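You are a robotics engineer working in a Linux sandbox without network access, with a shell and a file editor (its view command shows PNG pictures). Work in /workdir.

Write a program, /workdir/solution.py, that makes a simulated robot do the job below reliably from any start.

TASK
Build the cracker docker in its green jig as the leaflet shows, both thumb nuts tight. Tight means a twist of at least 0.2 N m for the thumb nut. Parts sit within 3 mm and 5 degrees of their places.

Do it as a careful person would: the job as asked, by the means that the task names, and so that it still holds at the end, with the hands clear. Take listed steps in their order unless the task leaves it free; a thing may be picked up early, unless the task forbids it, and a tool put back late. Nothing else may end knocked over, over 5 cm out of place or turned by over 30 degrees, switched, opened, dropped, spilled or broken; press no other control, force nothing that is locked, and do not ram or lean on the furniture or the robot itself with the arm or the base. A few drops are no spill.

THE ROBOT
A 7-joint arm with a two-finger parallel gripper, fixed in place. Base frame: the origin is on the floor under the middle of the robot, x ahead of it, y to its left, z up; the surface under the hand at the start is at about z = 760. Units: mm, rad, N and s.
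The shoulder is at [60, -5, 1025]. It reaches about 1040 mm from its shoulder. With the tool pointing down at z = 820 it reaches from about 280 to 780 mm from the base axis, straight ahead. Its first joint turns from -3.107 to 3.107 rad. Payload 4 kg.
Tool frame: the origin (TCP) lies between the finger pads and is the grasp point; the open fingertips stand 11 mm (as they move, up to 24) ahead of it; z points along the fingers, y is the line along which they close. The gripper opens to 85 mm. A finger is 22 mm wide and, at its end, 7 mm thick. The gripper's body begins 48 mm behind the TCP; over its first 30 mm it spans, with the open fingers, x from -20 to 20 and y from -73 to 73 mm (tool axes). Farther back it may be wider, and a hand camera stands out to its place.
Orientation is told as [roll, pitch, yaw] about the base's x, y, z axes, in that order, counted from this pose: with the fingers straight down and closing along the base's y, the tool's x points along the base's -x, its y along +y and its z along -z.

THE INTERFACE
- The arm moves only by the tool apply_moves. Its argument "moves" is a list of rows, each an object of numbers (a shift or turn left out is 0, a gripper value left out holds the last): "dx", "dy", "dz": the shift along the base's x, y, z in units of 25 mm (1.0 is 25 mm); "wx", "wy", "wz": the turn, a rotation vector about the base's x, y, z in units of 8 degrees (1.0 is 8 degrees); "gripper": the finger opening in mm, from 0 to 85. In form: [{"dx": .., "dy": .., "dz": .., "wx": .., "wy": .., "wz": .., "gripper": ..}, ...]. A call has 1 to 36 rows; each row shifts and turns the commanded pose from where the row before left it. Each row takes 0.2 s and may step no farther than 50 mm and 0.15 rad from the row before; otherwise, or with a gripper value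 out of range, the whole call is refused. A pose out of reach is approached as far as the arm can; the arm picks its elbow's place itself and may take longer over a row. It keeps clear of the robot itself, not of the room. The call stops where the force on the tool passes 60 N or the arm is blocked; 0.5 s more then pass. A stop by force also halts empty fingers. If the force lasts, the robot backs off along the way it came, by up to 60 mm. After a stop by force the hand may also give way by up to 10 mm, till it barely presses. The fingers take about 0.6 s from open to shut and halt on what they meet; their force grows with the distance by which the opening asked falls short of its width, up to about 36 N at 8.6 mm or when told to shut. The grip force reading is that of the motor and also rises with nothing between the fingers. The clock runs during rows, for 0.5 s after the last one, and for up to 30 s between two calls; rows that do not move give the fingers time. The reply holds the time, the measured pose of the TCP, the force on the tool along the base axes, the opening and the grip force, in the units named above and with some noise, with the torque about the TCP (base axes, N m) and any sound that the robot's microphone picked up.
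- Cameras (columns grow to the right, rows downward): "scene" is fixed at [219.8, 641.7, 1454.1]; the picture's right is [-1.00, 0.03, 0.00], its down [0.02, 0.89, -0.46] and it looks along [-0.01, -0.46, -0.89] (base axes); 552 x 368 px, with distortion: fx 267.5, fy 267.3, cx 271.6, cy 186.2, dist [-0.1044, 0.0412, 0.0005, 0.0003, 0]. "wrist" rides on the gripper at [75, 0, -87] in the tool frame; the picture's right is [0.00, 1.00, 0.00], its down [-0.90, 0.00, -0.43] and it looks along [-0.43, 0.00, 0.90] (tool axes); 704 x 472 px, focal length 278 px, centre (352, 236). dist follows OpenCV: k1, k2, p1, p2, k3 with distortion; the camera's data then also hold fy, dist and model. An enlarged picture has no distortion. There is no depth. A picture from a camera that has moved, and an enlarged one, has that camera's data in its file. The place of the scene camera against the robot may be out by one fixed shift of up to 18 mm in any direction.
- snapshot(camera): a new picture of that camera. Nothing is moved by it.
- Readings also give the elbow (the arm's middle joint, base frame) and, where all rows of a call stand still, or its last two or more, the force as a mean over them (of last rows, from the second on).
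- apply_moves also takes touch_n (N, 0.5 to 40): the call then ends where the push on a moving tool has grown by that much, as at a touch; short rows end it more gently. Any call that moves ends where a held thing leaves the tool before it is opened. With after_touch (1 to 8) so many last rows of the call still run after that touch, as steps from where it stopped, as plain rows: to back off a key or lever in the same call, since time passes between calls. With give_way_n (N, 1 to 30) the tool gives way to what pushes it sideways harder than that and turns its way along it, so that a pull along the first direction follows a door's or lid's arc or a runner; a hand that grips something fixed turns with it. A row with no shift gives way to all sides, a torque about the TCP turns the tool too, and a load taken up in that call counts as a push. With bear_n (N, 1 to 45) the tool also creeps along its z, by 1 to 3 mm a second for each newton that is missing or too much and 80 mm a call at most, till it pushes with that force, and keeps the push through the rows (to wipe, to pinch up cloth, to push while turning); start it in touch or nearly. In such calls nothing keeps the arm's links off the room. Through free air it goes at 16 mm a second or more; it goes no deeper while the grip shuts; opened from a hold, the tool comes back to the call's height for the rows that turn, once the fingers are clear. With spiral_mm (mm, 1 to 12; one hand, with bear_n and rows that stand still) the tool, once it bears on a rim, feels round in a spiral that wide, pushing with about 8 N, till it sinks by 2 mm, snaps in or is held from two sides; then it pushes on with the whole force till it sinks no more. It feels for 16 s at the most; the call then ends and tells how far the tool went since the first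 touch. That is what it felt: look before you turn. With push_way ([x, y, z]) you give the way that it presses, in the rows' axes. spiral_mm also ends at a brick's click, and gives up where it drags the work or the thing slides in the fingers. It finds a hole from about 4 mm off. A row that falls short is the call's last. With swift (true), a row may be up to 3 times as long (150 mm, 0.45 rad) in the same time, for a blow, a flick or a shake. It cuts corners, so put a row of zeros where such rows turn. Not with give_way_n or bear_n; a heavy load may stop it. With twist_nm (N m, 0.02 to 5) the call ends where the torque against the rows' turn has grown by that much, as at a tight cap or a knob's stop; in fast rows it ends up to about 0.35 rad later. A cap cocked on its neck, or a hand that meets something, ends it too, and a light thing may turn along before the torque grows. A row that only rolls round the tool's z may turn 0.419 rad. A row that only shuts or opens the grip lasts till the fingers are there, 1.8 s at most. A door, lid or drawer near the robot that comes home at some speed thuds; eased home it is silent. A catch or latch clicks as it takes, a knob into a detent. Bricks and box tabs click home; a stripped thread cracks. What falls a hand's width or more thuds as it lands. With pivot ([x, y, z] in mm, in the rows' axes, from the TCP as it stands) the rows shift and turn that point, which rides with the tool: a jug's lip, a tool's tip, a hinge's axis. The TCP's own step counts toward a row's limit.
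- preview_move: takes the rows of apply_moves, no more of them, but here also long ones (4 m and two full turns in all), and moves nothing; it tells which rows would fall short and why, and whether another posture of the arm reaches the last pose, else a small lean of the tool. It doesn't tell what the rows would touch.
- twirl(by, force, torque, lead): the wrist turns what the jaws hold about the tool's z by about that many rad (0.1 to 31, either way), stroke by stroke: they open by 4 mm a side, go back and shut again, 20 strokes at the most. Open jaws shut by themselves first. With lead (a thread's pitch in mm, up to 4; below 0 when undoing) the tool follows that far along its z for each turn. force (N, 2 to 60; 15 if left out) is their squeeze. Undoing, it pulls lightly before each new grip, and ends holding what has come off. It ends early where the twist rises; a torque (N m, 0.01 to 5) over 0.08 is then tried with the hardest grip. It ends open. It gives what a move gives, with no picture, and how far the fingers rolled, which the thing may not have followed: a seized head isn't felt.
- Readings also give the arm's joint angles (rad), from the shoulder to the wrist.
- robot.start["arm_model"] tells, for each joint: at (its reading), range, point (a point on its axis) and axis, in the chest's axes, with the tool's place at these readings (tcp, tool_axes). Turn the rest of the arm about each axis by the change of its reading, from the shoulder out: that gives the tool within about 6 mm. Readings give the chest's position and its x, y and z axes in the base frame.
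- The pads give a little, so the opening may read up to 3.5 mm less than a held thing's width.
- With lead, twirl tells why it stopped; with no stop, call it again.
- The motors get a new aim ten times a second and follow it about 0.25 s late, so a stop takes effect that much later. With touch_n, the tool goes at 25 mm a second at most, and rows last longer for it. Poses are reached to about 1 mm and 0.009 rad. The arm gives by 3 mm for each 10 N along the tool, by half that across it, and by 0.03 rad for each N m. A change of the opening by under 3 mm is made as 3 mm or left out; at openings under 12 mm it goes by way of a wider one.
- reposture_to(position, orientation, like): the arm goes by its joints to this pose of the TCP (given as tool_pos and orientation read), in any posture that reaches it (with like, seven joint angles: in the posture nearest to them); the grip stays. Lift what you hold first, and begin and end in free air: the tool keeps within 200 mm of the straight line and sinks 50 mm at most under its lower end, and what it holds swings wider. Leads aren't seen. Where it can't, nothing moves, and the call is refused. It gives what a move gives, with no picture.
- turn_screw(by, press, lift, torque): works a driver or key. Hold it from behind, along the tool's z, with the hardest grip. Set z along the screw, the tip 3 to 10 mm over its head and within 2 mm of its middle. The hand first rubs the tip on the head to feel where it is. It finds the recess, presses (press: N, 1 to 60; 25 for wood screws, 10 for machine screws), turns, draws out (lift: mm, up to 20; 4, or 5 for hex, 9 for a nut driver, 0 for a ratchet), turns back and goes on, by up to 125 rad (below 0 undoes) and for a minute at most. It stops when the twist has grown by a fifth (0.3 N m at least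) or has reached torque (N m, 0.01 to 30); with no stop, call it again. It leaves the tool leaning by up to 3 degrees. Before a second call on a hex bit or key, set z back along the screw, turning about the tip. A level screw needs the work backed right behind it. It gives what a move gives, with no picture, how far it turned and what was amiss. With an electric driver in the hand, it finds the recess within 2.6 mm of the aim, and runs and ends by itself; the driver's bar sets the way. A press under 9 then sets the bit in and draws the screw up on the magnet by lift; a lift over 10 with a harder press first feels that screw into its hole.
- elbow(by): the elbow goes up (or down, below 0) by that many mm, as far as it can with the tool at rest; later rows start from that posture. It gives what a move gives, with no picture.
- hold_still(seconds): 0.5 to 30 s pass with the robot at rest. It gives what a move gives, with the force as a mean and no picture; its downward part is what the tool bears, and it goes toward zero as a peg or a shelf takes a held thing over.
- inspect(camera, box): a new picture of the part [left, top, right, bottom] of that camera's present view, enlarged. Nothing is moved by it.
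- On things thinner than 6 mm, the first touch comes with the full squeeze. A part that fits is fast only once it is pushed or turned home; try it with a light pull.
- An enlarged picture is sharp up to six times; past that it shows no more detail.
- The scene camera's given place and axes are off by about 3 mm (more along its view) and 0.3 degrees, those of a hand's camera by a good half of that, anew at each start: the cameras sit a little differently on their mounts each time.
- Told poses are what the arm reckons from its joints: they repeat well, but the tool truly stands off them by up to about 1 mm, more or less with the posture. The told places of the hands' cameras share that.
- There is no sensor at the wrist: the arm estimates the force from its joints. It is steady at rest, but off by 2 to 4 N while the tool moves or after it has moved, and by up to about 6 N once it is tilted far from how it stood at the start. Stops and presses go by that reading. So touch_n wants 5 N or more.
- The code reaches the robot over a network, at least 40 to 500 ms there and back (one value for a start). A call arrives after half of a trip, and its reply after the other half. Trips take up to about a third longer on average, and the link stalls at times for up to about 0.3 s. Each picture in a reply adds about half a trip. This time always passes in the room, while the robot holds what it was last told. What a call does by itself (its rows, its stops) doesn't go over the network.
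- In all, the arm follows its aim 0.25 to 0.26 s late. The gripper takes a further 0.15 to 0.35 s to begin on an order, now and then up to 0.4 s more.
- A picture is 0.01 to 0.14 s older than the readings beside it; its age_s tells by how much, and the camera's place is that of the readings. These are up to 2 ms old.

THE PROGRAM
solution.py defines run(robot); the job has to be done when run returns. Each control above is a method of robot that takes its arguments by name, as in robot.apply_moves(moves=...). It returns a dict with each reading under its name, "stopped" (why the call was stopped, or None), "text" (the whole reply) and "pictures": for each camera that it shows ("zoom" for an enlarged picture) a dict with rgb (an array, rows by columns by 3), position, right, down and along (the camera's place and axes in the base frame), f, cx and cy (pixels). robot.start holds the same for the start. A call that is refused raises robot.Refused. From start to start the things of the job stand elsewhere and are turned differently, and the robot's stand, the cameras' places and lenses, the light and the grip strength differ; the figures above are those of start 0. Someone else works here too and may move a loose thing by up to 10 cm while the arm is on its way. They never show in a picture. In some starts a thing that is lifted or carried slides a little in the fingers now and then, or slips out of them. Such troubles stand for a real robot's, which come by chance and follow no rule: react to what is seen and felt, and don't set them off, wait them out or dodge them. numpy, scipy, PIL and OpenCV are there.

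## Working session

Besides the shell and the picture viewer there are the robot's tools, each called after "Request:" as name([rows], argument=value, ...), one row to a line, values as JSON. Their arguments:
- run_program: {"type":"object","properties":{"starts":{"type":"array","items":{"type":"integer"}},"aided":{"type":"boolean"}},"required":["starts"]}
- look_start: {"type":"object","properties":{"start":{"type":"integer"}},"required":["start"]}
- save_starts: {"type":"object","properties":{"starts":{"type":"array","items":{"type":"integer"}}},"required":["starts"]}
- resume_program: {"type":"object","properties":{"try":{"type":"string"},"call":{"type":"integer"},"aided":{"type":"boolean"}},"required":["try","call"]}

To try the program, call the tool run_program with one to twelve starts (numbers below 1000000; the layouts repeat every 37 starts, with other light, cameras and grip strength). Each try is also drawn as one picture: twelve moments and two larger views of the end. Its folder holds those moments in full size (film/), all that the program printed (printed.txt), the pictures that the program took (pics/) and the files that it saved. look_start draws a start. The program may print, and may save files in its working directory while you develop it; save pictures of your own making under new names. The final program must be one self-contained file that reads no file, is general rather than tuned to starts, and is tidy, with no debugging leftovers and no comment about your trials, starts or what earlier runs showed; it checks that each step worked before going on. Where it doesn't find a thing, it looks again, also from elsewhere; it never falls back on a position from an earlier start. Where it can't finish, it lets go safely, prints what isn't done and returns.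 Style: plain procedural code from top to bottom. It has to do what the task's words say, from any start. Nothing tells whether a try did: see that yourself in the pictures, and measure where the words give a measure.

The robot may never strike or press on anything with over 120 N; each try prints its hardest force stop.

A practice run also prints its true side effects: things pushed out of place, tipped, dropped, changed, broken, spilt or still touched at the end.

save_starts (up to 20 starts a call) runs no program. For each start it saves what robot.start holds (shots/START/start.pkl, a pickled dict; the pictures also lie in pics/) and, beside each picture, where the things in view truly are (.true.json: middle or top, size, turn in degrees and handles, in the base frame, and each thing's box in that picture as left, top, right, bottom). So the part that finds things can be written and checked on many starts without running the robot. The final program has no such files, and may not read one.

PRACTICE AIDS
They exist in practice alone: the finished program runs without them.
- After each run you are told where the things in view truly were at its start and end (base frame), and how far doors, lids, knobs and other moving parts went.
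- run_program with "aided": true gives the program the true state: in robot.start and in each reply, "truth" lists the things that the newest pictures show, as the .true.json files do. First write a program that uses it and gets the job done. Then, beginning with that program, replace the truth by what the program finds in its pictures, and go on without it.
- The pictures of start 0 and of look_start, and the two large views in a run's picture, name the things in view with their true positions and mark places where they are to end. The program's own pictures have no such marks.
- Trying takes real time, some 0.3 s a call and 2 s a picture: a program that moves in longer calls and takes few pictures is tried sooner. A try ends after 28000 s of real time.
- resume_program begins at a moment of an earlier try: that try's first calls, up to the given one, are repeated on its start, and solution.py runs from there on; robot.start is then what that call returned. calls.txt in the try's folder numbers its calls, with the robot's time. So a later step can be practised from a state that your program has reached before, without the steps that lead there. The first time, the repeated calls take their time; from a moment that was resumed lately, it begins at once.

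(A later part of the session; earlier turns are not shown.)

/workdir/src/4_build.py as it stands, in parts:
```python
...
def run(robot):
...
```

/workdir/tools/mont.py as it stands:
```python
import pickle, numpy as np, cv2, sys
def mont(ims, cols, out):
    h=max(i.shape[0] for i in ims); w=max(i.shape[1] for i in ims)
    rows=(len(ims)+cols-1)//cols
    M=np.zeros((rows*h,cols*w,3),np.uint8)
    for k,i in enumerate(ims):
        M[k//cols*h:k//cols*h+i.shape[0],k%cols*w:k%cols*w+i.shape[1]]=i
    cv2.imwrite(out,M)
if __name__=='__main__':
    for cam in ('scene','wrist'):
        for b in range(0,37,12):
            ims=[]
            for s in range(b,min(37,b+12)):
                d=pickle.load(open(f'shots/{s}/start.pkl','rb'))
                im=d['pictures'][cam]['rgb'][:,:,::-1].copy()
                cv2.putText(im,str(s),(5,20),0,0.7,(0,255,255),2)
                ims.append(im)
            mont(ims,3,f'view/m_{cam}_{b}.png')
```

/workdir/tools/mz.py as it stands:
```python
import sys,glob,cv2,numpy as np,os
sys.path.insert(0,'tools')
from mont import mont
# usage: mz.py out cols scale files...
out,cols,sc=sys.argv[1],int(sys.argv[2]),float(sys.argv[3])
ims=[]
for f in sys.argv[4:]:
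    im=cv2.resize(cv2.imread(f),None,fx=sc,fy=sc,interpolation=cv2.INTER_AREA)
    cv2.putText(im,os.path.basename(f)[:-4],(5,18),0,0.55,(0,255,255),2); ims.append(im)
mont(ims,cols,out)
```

Request:
run_program(starts=[1,3,6,9,18,26], aided=true)

```text
start 1: the program ran to its end; ended at 1224 s after 428 calls; force stops 0; side effects: none; picture: runs/041_start1/film.png
truly, at the start (base frame, mm): docker jig middle [396.0, 382.0, 770.0], turned -45.0 degrees; docker frame middle [598.0, 257.0, 839.0], turned -43.0 degrees; guide wheel middle [17.0, 644.0, 778.0], turned -50.0 degrees; pin drum middle [70.0, 581.0, 774.0], turned -50.0 degrees; fluted wheel middle [123.0, 518.0, 778.0], turned -50.0 degrees; pin drum middle [176.0, 456.0, 774.0], turned -50.0 degrees; fluted wheel middle [149.0, 648.0, 778.0], turned -50.0 degrees; pin drum middle [96.0, 711.0, 774.0], turned -50.0 degrees; fluted wheel middle [524.0, 210.0, 778.0], turned -43.0 degrees; pin drum middle [202.0, 586.0, 774.0], turned -50.0 degrees; guide wheel middle [255.0, 523.0, 778.0], turned -50.0 degrees; spacer sleeve middle [462.0, 158.0, 789.0], turned -43.0 degrees; spacer sleeve middle [509.0, 114.0, 789.0], turned -43.0 degrees; docker handle middle [632.0, 109.0, 779.0], turned -43.0 degrees; cheek plate middle [715.0, 148.0, 776.0], turned -43.0 degrees; thumb nut middle [564.0, 63.0, 771.0], turned -43.0 degrees
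truly, at the end (base frame, mm): docker jig middle [396.0, 382.0, 770.0], turned -45.0 degrees; docker frame middle [390.0, 402.0, 855.0], turned -79.0 degrees; guide wheel middle [17.0, 644.0, 778.0], turned -50.0 degrees; pin drum middle [70.0, 581.0, 774.0], turned -50.0 degrees; fluted wheel middle [123.0, 518.0, 778.0], turned -50.0 degrees; pin drum middle [176.0, 456.0, 774.0], turned -50.0 degrees; fluted wheel middle [149.0, 648.0, 778.0], turned -50.0 degrees; pin drum middle [96.0, 711.0, 774.0], turned -50.0 degrees; fluted wheel middle [524.0, 210.0, 778.0], turned -43.0 degrees; pin drum middle [202.0, 586.0, 774.0], turned -50.0 degrees; guide wheel middle [255.0, 523.0, 778.0], turned -50.0 degrees; spacer sleeve middle [462.0, 158.0, 789.0], turned -43.0 degrees; spacer sleeve middle [509.0, 114.0, 789.0], turned -43.0 degrees; docker handle middle [632.0, 109.0, 779.0], turned -43.0 degrees; cheek plate middle [715.0, 148.0, 776.0], turned -43.0 degrees; thumb nut middle [564.0, 63.0, 771.0], turned -43.0 degrees
Not finished: no frame is to be seen. Parts not fitted: ['frame', 'guide wheel', 'pin drum', 'fluted wheel', 'pin drum', 'fluted wheel', 'pin drum', 'fluted wheel', 'pin drum', 'guide wheel', 'sleeve', 'handle', 'sleeve', 'cheek plate', 'thumb nut', 'thumb nut']

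start 3: the program ran to its end; ended at 145 s after 100 calls; force stops 0; side effects: none; picture: runs/041_start3/film.png
truly, at the start (base frame, mm): docker jig middle [381.0, 271.0, 770.0], turned 73.0 degrees; docker frame middle [583.0, 198.0, 839.0], turned -45.0 degrees; guide wheel middle [55.0, 517.0, 778.0], turned -46.0 degrees; pin drum middle [113.0, 458.0, 774.0], turned -46.0 degrees; fluted wheel middle [170.0, 400.0, 778.0], turned -46.0 degrees; pin drum middle [228.0, 341.0, 774.0], turned -46.0 degrees; fluted wheel middle [187.0, 531.0, 778.0], turned -46.0 degrees; pin drum middle [130.0, 589.0, 774.0], turned -46.0 degrees; fluted wheel middle [507.0, 154.0, 778.0], turned -45.0 degrees; pin drum middle [245.0, 472.0, 774.0], turned -46.0 degrees; guide wheel middle [302.0, 414.0, 778.0], turned -46.0 degrees; spacer sleeve middle [443.0, 104.0, 789.0], turned -45.0 degrees; spacer sleeve middle [489.0, 58.0, 789.0], turned -45.0 degrees; docker handle middle [612.0, 49.0, 779.0], turned -45.0 degrees; cheek plate middle [696.0, 85.0, 776.0], turned -45.0 degrees; thumb nut middle [542.0, 5.0, 771.0], turned -45.0 degrees
truly, at the end (base frame, mm): docker jig middle [381.0, 271.0, 770.0], turned 73.0 degrees; docker frame middle [381.0, 267.0, 849.0], turned 73.0 degrees; guide wheel middle [55.0, 517.0, 778.0], turned -46.0 degrees; pin drum middle [113.0, 458.0, 774.0], turned -46.0 degrees; fluted wheel middle [170.0, 400.0, 778.0], turned -46.0 degrees; pin drum middle [228.0, 341.0, 774.0], turned -46.0 degrees; fluted wheel middle [187.0, 531.0, 778.0], turned -46.0 degrees; pin drum middle [130.0, 589.0, 774.0], turned -46.0 degrees; fluted wheel middle [507.0, 154.0, 778.0], turned -45.0 degrees; pin drum middle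 [245.0, 472.0, 774.0], turned -46.0 degrees; guide wheel middle [302.0, 414.0, 778.0], turned -46.0 degrees; spacer sleeve middle [443.0, 104.0, 789.0], turned -45.0 degrees; spacer sleeve middle [489.0, 58.0, 789.0], turned -45.0 degrees; docker handle middle [612.0, 49.0, 779.0], turned -45.0 degrees; cheek plate middle [696.0, 85.0, 776.0], turned -45.0 degrees; thumb nut middle [542.0, 5.0, 771.0], turned -45.0 degrees
Not finished: FRAME FITTED. Parts not fitted: ['guide wheel', 'pin drum', 'fluted wheel', 'pin drum', 'fluted wheel', 'pin drum', 'fluted wheel', 'pin drum', 'guide wheel', 'sleeve', 'handle', 'sleeve', 'cheek plate', 'thumb nut', 'thumb nut']

start 6: the program ran to its end; ended at 182 s after 105 calls; force stops 0; side effects: none; picture: runs/041_start6/film.png
truly, at the start (base frame, mm): docker jig middle [431.0, 417.0, 770.0], turned -45.0 degrees; docker frame middle [618.0, 304.0, 839.0], turned -45.0 degrees; guide wheel middle [43.0, 658.0, 778.0], turned -37.0 degrees; pin drum middle [109.0, 608.0, 774.0], turned -37.0 degrees; fluted wheel middle [174.0, 559.0, 778.0], turned -37.0 degrees; pin drum middle [239.0, 509.0, 774.0], turned -37.0 degrees; fluted wheel middle [172.0, 691.0, 778.0], turned -37.0 degrees; pin drum middle [106.0, 741.0, 774.0], turned -37.0 degrees; fluted wheel middle [542.0, 260.0, 778.0], turned -45.0 degrees; pin drum middle [237.0, 642.0, 774.0], turned -37.0 degrees; guide wheel middle [302.0, 592.0, 778.0], turned -37.0 degrees; spacer sleeve middle [479.0, 210.0, 789.0], turned -45.0 degrees; spacer sleeve middle [525.0, 164.0, 789.0], turned -45.0 degrees; docker handle middle [647.0, 155.0, 779.0], turned -45.0 degrees; cheek plate middle [731.0, 191.0, 776.0], turned -45.0 degrees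; thumb nut middle [578.0, 111.0, 771.0], turned -45.0 degrees
truly, at the end (base frame, mm): docker jig middle [431.0, 417.0, 770.0], turned -45.0 degrees; docker frame middle [429.0, 419.0, 849.0], turned -45.0 degrees; guide wheel middle [43.0, 658.0, 778.0], turned -37.0 degrees; pin drum middle [109.0, 608.0, 774.0], turned -37.0 degrees; fluted wheel middle [174.0, 559.0, 778.0], turned -37.0 degrees; pin drum middle [239.0, 509.0, 774.0], turned -37.0 degrees; fluted wheel middle [172.0, 691.0, 778.0], turned -37.0 degrees; pin drum middle [106.0, 741.0, 774.0], turned -37.0 degrees; fluted wheel middle [542.0, 260.0, 778.0], turned -45.0 degrees; pin drum middle [237.0, 642.0, 774.0], turned -37.0 degrees; guide wheel middle [302.0, 592.0, 778.0], turned -37.0 degrees; spacer sleeve middle [479.0, 210.0, 789.0], turned -45.0 degrees; spacer sleeve middle [525.0, 164.0, 789.0], turned -45.0 degrees; docker handle middle [647.0, 155.0, 779.0], turned -45.0 degrees; cheek plate middle [731.0, 191.0, 776.0], turned -45.0 degrees; thumb nut middle [578.0, 111.0, 771.0], turned -45.0 degrees
Not finished: FRAME FITTED. Parts not fitted: ['guide wheel', 'pin drum', 'fluted wheel', 'pin drum', 'fluted wheel', 'pin drum', 'fluted wheel', 'pin drum', 'guide wheel', 'sleeve', 'handle', 'sleeve', 'cheek plate', 'thumb nut', 'thumb nut']

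start 9: the program ran to its end; ended at 333 s after 143 calls; force stops 0; side effects: none; picture: runs/041_start9/film.png
truly, at the start (base frame, mm): docker jig middle [502.0, 417.0, 770.0], turned -45.0 degrees; docker frame middle [687.0, 312.0, 839.0], turned -47.0 degrees; guide wheel middle [119.0, 637.0, 778.0], turned -44.0 degrees; pin drum middle [178.0, 581.0, 774.0], turned -44.0 degrees; fluted wheel middle [238.0, 524.0, 778.0], turned -44.0 degrees; pin drum middle [297.0, 468.0, 774.0], turned -44.0 degrees; fluted wheel middle [250.0, 656.0, 778.0], turned -44.0 degrees; pin drum middle [191.0, 713.0, 774.0], turned -44.0 degrees; fluted wheel middle [609.0, 270.0, 778.0], turned -47.0 degrees; pin drum middle [309.0, 600.0, 774.0], turned -44.0 degrees; guide wheel middle [369.0, 543.0, 778.0], turned -44.0 degrees; spacer sleeve middle [544.0, 223.0, 789.0], turned -47.0 degrees; spacer sleeve middle [588.0, 176.0, 789.0], turned -47.0 degrees; docker handle middle [710.0, 162.0, 779.0], turned -47.0 degrees; cheek plate middle [795.0, 195.0, 776.0], turned -47.0 degrees; thumb nut middle [639.0, 121.0, 771.0], turned -47.0 degrees
truly, at the end (base frame, mm): docker jig middle [502.0, 417.0, 770.0], turned -45.0 degrees; docker frame middle [500.0, 420.0, 849.0], turned -45.0 degrees; guide wheel middle [119.0, 637.0, 778.0], turned -44.0 degrees; pin drum middle [178.0, 581.0, 774.0], turned -44.0 degrees; fluted wheel middle [238.0, 524.0, 778.0], turned -44.0 degrees; pin drum middle [297.0, 468.0, 774.0], turned -44.0 degrees; fluted wheel middle [250.0, 656.0, 778.0], turned -44.0 degrees; pin drum middle [191.0, 713.0, 774.0], turned -44.0 degrees; fluted wheel middle [609.0, 270.0, 778.0], turned -47.0 degrees; pin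 drum middle [309.0, 600.0, 774.0], turned -44.0 degrees; guide wheel middle [369.0, 543.0, 778.0], turned -44.0 degrees; spacer sleeve middle [544.0, 223.0, 789.0], turned -47.0 degrees; spacer sleeve middle [588.0, 176.0, 789.0], turned -47.0 degrees; docker handle middle [710.0, 162.0, 779.0], turned -47.0 degrees; cheek plate middle [795.0, 195.0, 776.0], turned -47.0 degrees; thumb nut middle [639.0, 121.0, 771.0], turned -47.0 degrees
Not finished: FRAME FITTED. Parts not fitted: ['guide wheel', 'pin drum', 'fluted wheel', 'pin drum', 'fluted wheel', 'pin drum', 'fluted wheel', 'pin drum', 'guide wheel', 'sleeve', 'handle', 'sleeve', 'cheek plate', 'thumb nut', 'thumb nut']

start 18: the program ran to its end; ended at 5774 s after 1982 calls; force stops 0; side effects: none; picture: runs/041_start18/film.png
truly, at the start (base frame, mm): docker jig middle [366.0, 349.0, 770.0], turned -47.0 degrees; docker frame middle [591.0, 266.0, 839.0], turned -45.0 degrees; guide wheel middle [37.0, 628.0, 778.0], turned -47.0 degrees; pin drum middle [93.0, 568.0, 774.0], turned -47.0 degrees; fluted wheel middle [148.0, 508.0, 778.0], turned -47.0 degrees; pin drum middle [204.0, 447.0, 774.0], turned -47.0 degrees; fluted wheel middle [169.0, 639.0, 778.0], turned -47.0 degrees; pin drum middle [114.0, 699.0, 774.0], turned -47.0 degrees; fluted wheel middle [515.0, 221.0, 778.0], turned -45.0 degrees; pin drum middle [225.0, 578.0, 774.0], turned -47.0 degrees; guide wheel middle [280.0, 518.0, 778.0], turned -47.0 degrees; spacer sleeve middle [452.0, 172.0, 789.0], turned -45.0 degrees; spacer sleeve middle [498.0, 126.0, 789.0], turned -45.0 degrees; docker handle middle [620.0, 117.0, 779.0], turned -45.0 degrees; cheek plate middle [704.0, 153.0, 776.0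], turned -45.0 degrees; thumb nut middle [551.0, 73.0, 771.0], turned -45.0 degrees
truly, at the end (base frame, mm): docker jig middle [366.0, 349.0, 770.0], turned -47.0 degrees; docker frame middle [303.0, 289.0, 780.0], turned -45.0 degrees; guide wheel middle [37.0, 628.0, 778.0], turned -47.0 degrees; pin drum middle [93.0, 568.0, 774.0], turned -47.0 degrees; fluted wheel middle [148.0, 508.0, 778.0], turned -47.0 degrees; pin drum middle [204.0, 447.0, 774.0], turned -47.0 degrees; fluted wheel middle [169.0, 639.0, 778.0], turned -47.0 degrees; pin drum middle [114.0, 699.0, 774.0], turned -47.0 degrees; fluted wheel middle [515.0, 221.0, 778.0], turned -45.0 degrees; pin drum middle [225.0, 578.0, 774.0], turned -47.0 degrees; guide wheel middle [280.0, 518.0, 778.0], turned -47.0 degrees; spacer sleeve middle [452.0, 172.0, 789.0], turned -45.0 degrees; spacer sleeve middle [498.0, 126.0, 789.0], turned -45.0 degrees; docker handle middle [620.0, 117.0, 779.0], turned -45.0 degrees; cheek plate middle [704.0, 153.0, 776.0], turned -45.0 degrees; thumb nut middle [551.0, 73.0, 771.0], turned -45.0 degrees
Not finished: the frame can't be put in its place. Parts not fitted: ['frame', 'guide wheel', 'pin drum', 'fluted wheel', 'pin drum', 'fluted wheel', 'pin drum', 'fluted wheel', 'pin drum', 'guide wheel', 'sleeve', 'handle', 'sleeve', 'cheek plate', 'thumb nut', 'thumb nut']

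start 26: the program ran to its end; ended at 344 s after 127 calls; force stops 0; side effects: none; picture: runs/041_start26/film.png
truly, at the start (base frame, mm): docker jig middle [500.0, 391.0, 770.0], turned 155.0 degrees; docker frame middle [689.0, 304.0, 839.0], turned -45.0 degrees; guide wheel middle [129.0, 634.0, 778.0], turned -40.0 degrees; pin drum middle [192.0, 581.0, 774.0], turned -40.0 degrees; fluted wheel middle [255.0, 528.0, 778.0], turned -40.0 degrees; pin drum middle [317.0, 475.0, 774.0], turned -40.0 degrees; fluted wheel middle [259.0, 660.0, 778.0], turned -40.0 degrees; pin drum middle [196.0, 713.0, 774.0], turned -40.0 degrees; fluted wheel middle [613.0, 260.0, 778.0], turned -45.0 degrees; pin drum middle [321.0, 608.0, 774.0], turned -40.0 degrees; guide wheel middle [384.0, 555.0, 778.0], turned -40.0 degrees; spacer sleeve middle [549.0, 210.0, 789.0], turned -45.0 degrees; spacer sleeve middle [595.0, 164.0, 789.0], turned -45.0 degrees; docker handle middle [718.0, 155.0, 779.0], turned -45.0 degrees; cheek plate middle [802.0, 191.0, 776.0], turned -45.0 degrees; thumb nut middle [648.0, 111.0, 771.0], turned -45.0 degrees
truly, at the end (base frame, mm): docker jig middle [500.0, 391.0, 770.0], turned 155.0 degrees; docker frame middle [502.0, 391.0, 849.0], turned 155.0 degrees; guide wheel middle [129.0, 634.0, 778.0], turned -40.0 degrees; pin drum middle [192.0, 581.0, 774.0], turned -40.0 degrees; fluted wheel middle [255.0, 528.0, 778.0], turned -40.0 degrees; pin drum middle [317.0, 475.0, 774.0], turned -40.0 degrees; fluted wheel middle [259.0, 660.0, 778.0], turned -40.0 degrees; pin drum middle [196.0, 713.0, 774.0], turned -40.0 degrees; fluted wheel middle [613.0, 260.0, 778.0], turned -45.0 degrees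; pin drum middle [321.0, 608.0, 774.0], turned -40.0 degrees; guide wheel middle [384.0, 555.0, 778.0], turned -40.0 degrees; spacer sleeve middle [549.0, 210.0, 789.0], turned -45.0 degrees; spacer sleeve middle [595.0, 164.0, 789.0], turned -45.0 degrees; docker handle middle [718.0, 155.0, 779.0], turned -45.0 degrees; cheek plate middle [802.0, 191.0, 776.0], turned -45.0 degrees; thumb nut middle [648.0, 111.0, 771.0], turned -45.0 degrees
Not finished: FRAME FITTED. Parts not fitted: ['guide wheel', 'pin drum', 'fluted wheel', 'pin drum', 'fluted wheel', 'pin drum', 'fluted wheel', 'pin drum', 'guide wheel', 'sleeve', 'handle', 'sleeve', 'cheek plate', 'thumb nut', 'thumb nut']
```

```bash
cd /workdir; mkdir -p src_topple && cp src/*.py src_topple/; rm src/5_topple.py; cp src_b/*.py src/; cp src_v2/final_b.py solution.py; md5sum solution.py runs/039_start157/solution.py; grep -nE 'open\(|truth|imwrite|log\(|DBG' solution.py; for s in 1 3 6 9 18 26; do echo "== $s"; grep -E 'TOPPLE|STOOD|STAND' runs/041_start$s/log.txt | sed -E "s/'(name|size)': [^:]*, '/'/g" | cut -c1-190 | head -4; done; cat runs/039_start*/printed.txt | cut -c1-70 | sort | uniq -c
```

```text
4ec53ca7cb99018cdb29fe4cf0868dca  solution.py
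4ec53ca7cb99018cdb29fe4cf0868dca  runs/039_start157/solution.py
== 1
 103.4 TOPPLE jig -1 [{'centre': [390.0, 402.0, 855.0], 'yaw': -79.0, 'tilt': 10, 'foot_top_z': [772.0, 937.0]}]
== 3
  93.0 TOPPLE tray -1 [{'centre': [574.0, 189.0, 839.0], 'yaw': -48.0, 'tilt': 0, 'foot_top_z': [764.0, 915.0]}]
== 6
  93.6 TOPPLE jig -1 [{'centre': [445.0, 441.0, 856.0], 'yaw': -85.0, 'tilt': 0, 'foot_top_z': [780.0, 931.0]}]
== 9
  93.9 TOPPLE jig 1 [{'centre': [446.0, 360.0, 780.0], 'yaw': -42.0, 'tilt': 102, 'foot_top_z': [741.0, 820.0]}]
 192.2 STAND frame [501.5 413.1 793.1] tilt 102 {'heading': -133, 'lean': -16, 'stand': 57} cost 0.68
 280.2 STOOD True [1.881, 1.442, 1.3, 1.445, 0.293, 0.885, -1.841] [{'centre': [500.0, 415.0, 856.0], 'yaw': 66.0, 'tilt': 0, 'foot_top_z': [780.0, 931.0]}]
== 18
  89.6 TOPPLE jig 1 [{'centre': [303.0, 289.0, 780.0], 'yaw': -45.0, 'tilt': 102, 'foot_top_z': [740.0, 820.0]}]
1040.0 STAND frame [325.5 610.7 778.6] tilt 95 {'heading': 134, 'lean': 0, 'stand': 57} cost 0.47
1569.7 STAND frame [325.  610.1 778.7] tilt 95 {'heading': 134, 'lean': 0, 'stand': 57} cost 0.45
2078.3 STAND frame [104.6 421.8 778.5] tilt 82 {'heading': 135, 'lean': -16, 'stand': 57} cost 0.01
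== 26
 104.3 TOPPLE tray -1 [{'centre': [686.0, 297.0, 839.0], 'yaw': -49.0, 'tilt': 0, 'foot_top_z': [764.0, 915.0]}]
      1 Not finished: no frame is to be seen. Parts not fitted: ['frame', 'gui
     11 The docker is built and both thumb nuts are tight.
```

View /workdir/runs/039_start157/film.png

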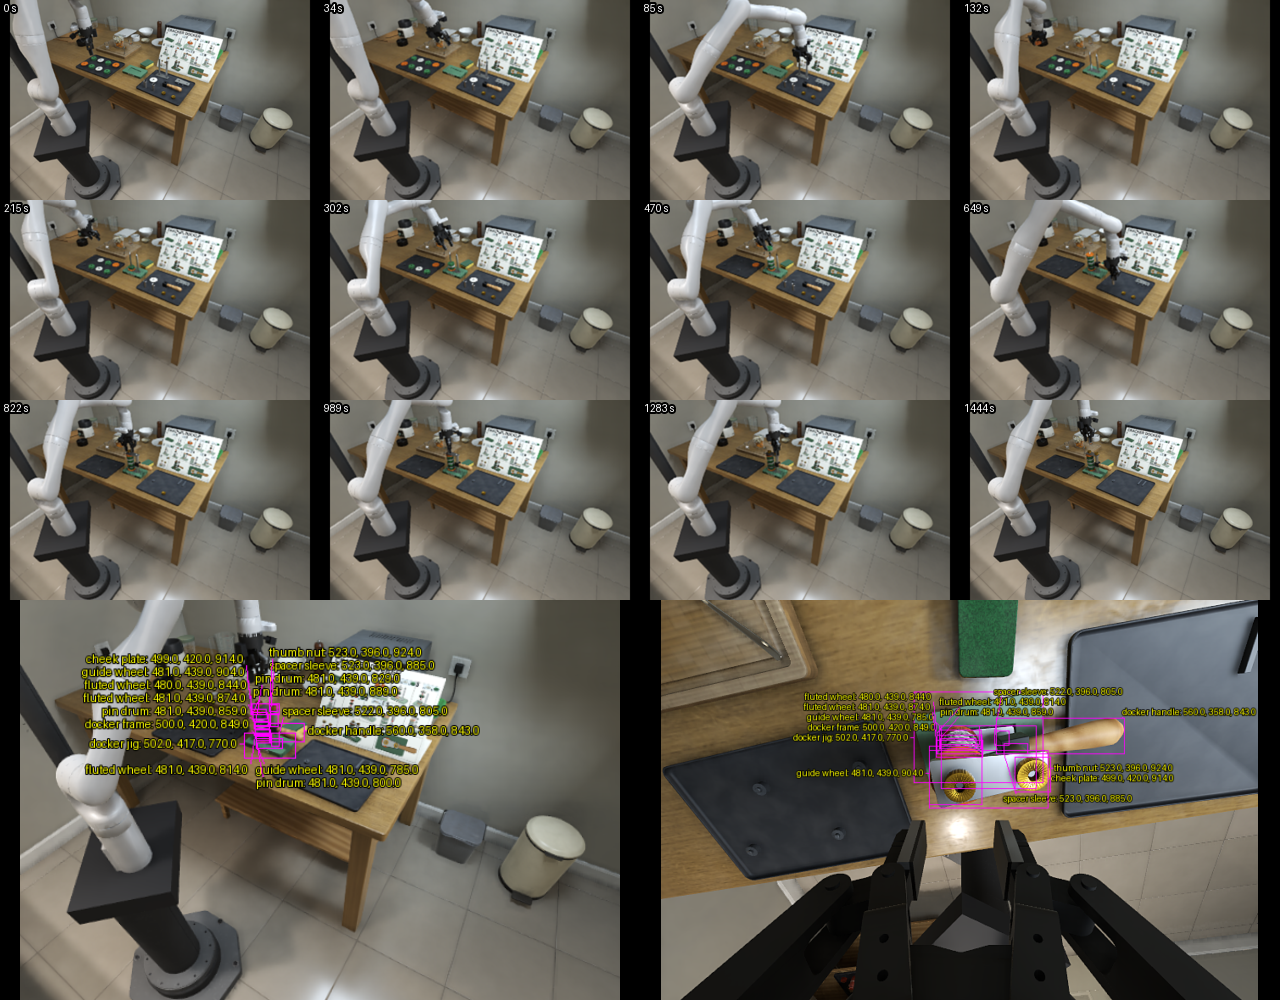

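```bash
cd /workdir; python3 - <<'E'
import glob
for d in sorted(glob.glob('runs/039_start*')):
    c=[l.split() for l in open(d+'/calls.txt')]
    c=[x for x in c if x and x[0].isdigit()]
    print(d[-3:],len(c),'end',c[-1][1],'wide looks at',[x[1] for x in c if x[3]=='snapshot'][:14])
E
```

```text
137 487 end 1426.7 wide looks at ['24.2', '42.9', '267.7']
138 474 end 1348.4 wide looks at ['6.3', '20.5', '31.9']
139 482 end 1327.8 wide looks at ['6.2', '19.2', '27.2', '219.3']
141 466 end 1483.0 wide looks at ['10.8', '35.2', '48.9']
143 503 end 1603.1 wide looks at ['7.0', '35.4', '383.5', '803.7']
148 483 end 1397.1 wide looks at ['6.7', '28.0', '40.3', '45.5', '51.4']
151 483 end 1372.4 wide looks at ['6.3', '20.1', '30.9', '244.8']
153 511 end 1379.2 wide looks at ['23.8', '38.4', '53.7', '64.8']
155 502 end 1452.5 wide looks at ['6.3', '23.1', '32.3', '244.9', '566.8', '585.5']
156 485 end 1391.5 wide looks at ['6.5', '25.8', '39.3', '335.9']
157 465 end 1444.0 wide looks at ['7.0', '32.7', '45.2']
166 338 end 351.7 wide looks at ['6.7', '26.9', '42.0', '47.6', '54.5', '109.5', '126.3', '139.5', '151.8', '162.5', '172.7', '182.1', '194.8', '207.8']
```

```bash
cd /workdir; python3 - <<'E'
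import glob,os,subprocess
files=[]
for s in (137,139,143,151,155,156):
    d=f'runs/039_start{s}'
    c=[x for x in (l.split() for l in open(d+'/calls.txt')) if x and x[0].isdigit()]
    snaps=[i for i,x in enumerate(c) if x[3]=='snapshot']
    pics=sorted(glob.glob(d+'/pics/*.png')); wide=[p for p in pics if 'wrist' in p][1:]
    for i,w in zip(snaps,wide):
        if float(c[i][1])>100:
            print(s,c[i][1],' '.join(f"{x[3][0]}{float(x[1])-float(y[1]):.1f}" for y,x in zip(c[i-9:i],c[i-8:i+1])))
            z=pics[pics.index(w)-1]
            for k,p in (('a',z),('b',w)):
                t=f'/tmp/{s}_{c[i][1]}{k}.png'; subprocess.run(['cp',p,t]); files.append(t)
subprocess.run(['python3','tools/mz.py','/tmp/m2.png','4','0.5']+files)
E
```

```text
137 267.7 a2.0 a2.9 i0.3 a2.3 a2.7 a2.3 a2.5 a1.9 s0.2
139 219.3 i0.0 a1.8 a5.0 a2.6 i0.0 a2.4 a2.4 a1.5 s0.1
143 383.5 a2.9 i0.5 a2.3 a2.9 i0.4 a3.1 a2.4 a1.9 s0.4
143 803.7 a2.4 a3.0 i0.4 a2.1 a2.2 a2.7 a2.7 a2.2 s0.4
151 244.8 a2.0 a2.6 i0.1 a1.7 a1.8 a2.4 a2.8 a2.0 s0.1
155 244.9 a2.0 a2.6 i0.1 a2.3 a1.7 a2.5 a2.8 a2.0 s0.2
155 566.8 a2.1 a2.8 i0.2 a2.0 a1.4 a2.5 a4.2 a2.2 s0.2
155 585.5 i1.3 a2.1 a4.2 a2.5 i0.1 a2.4 a4.2 a1.8 s0.1
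156 335.9 i0.1 a1.9 a4.1 a2.7 i0.2 a2.6 a3.0 a1.7 s0.2
```

View /tmp/m2.png

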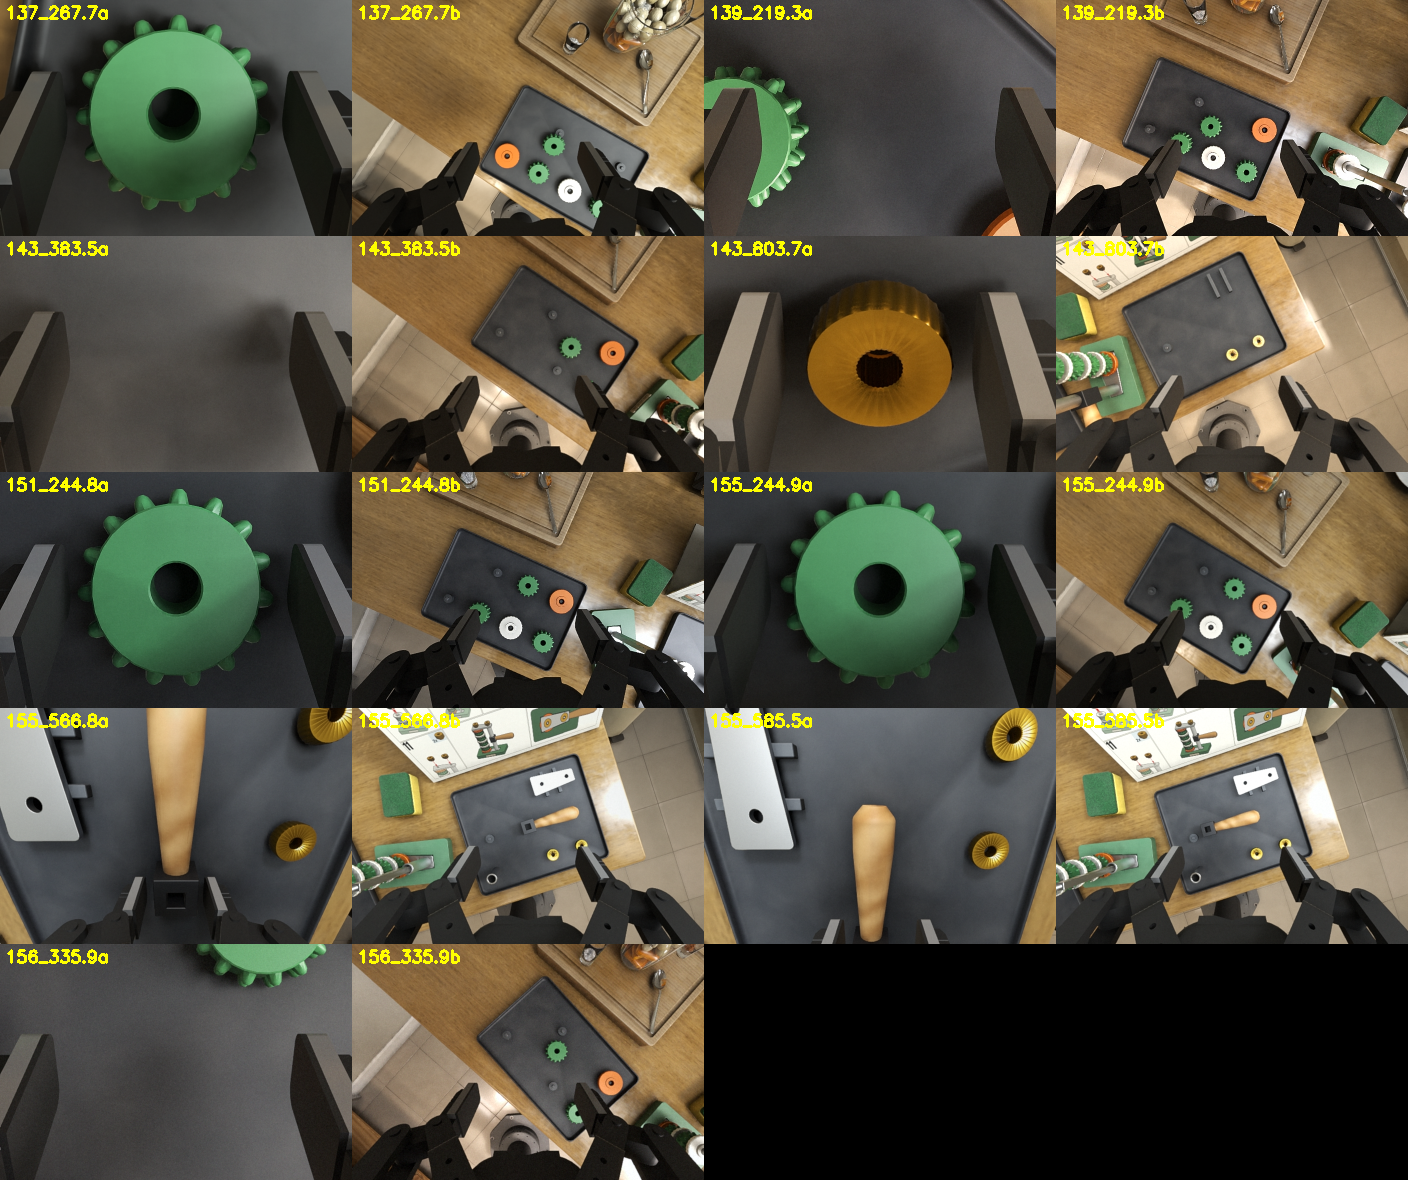

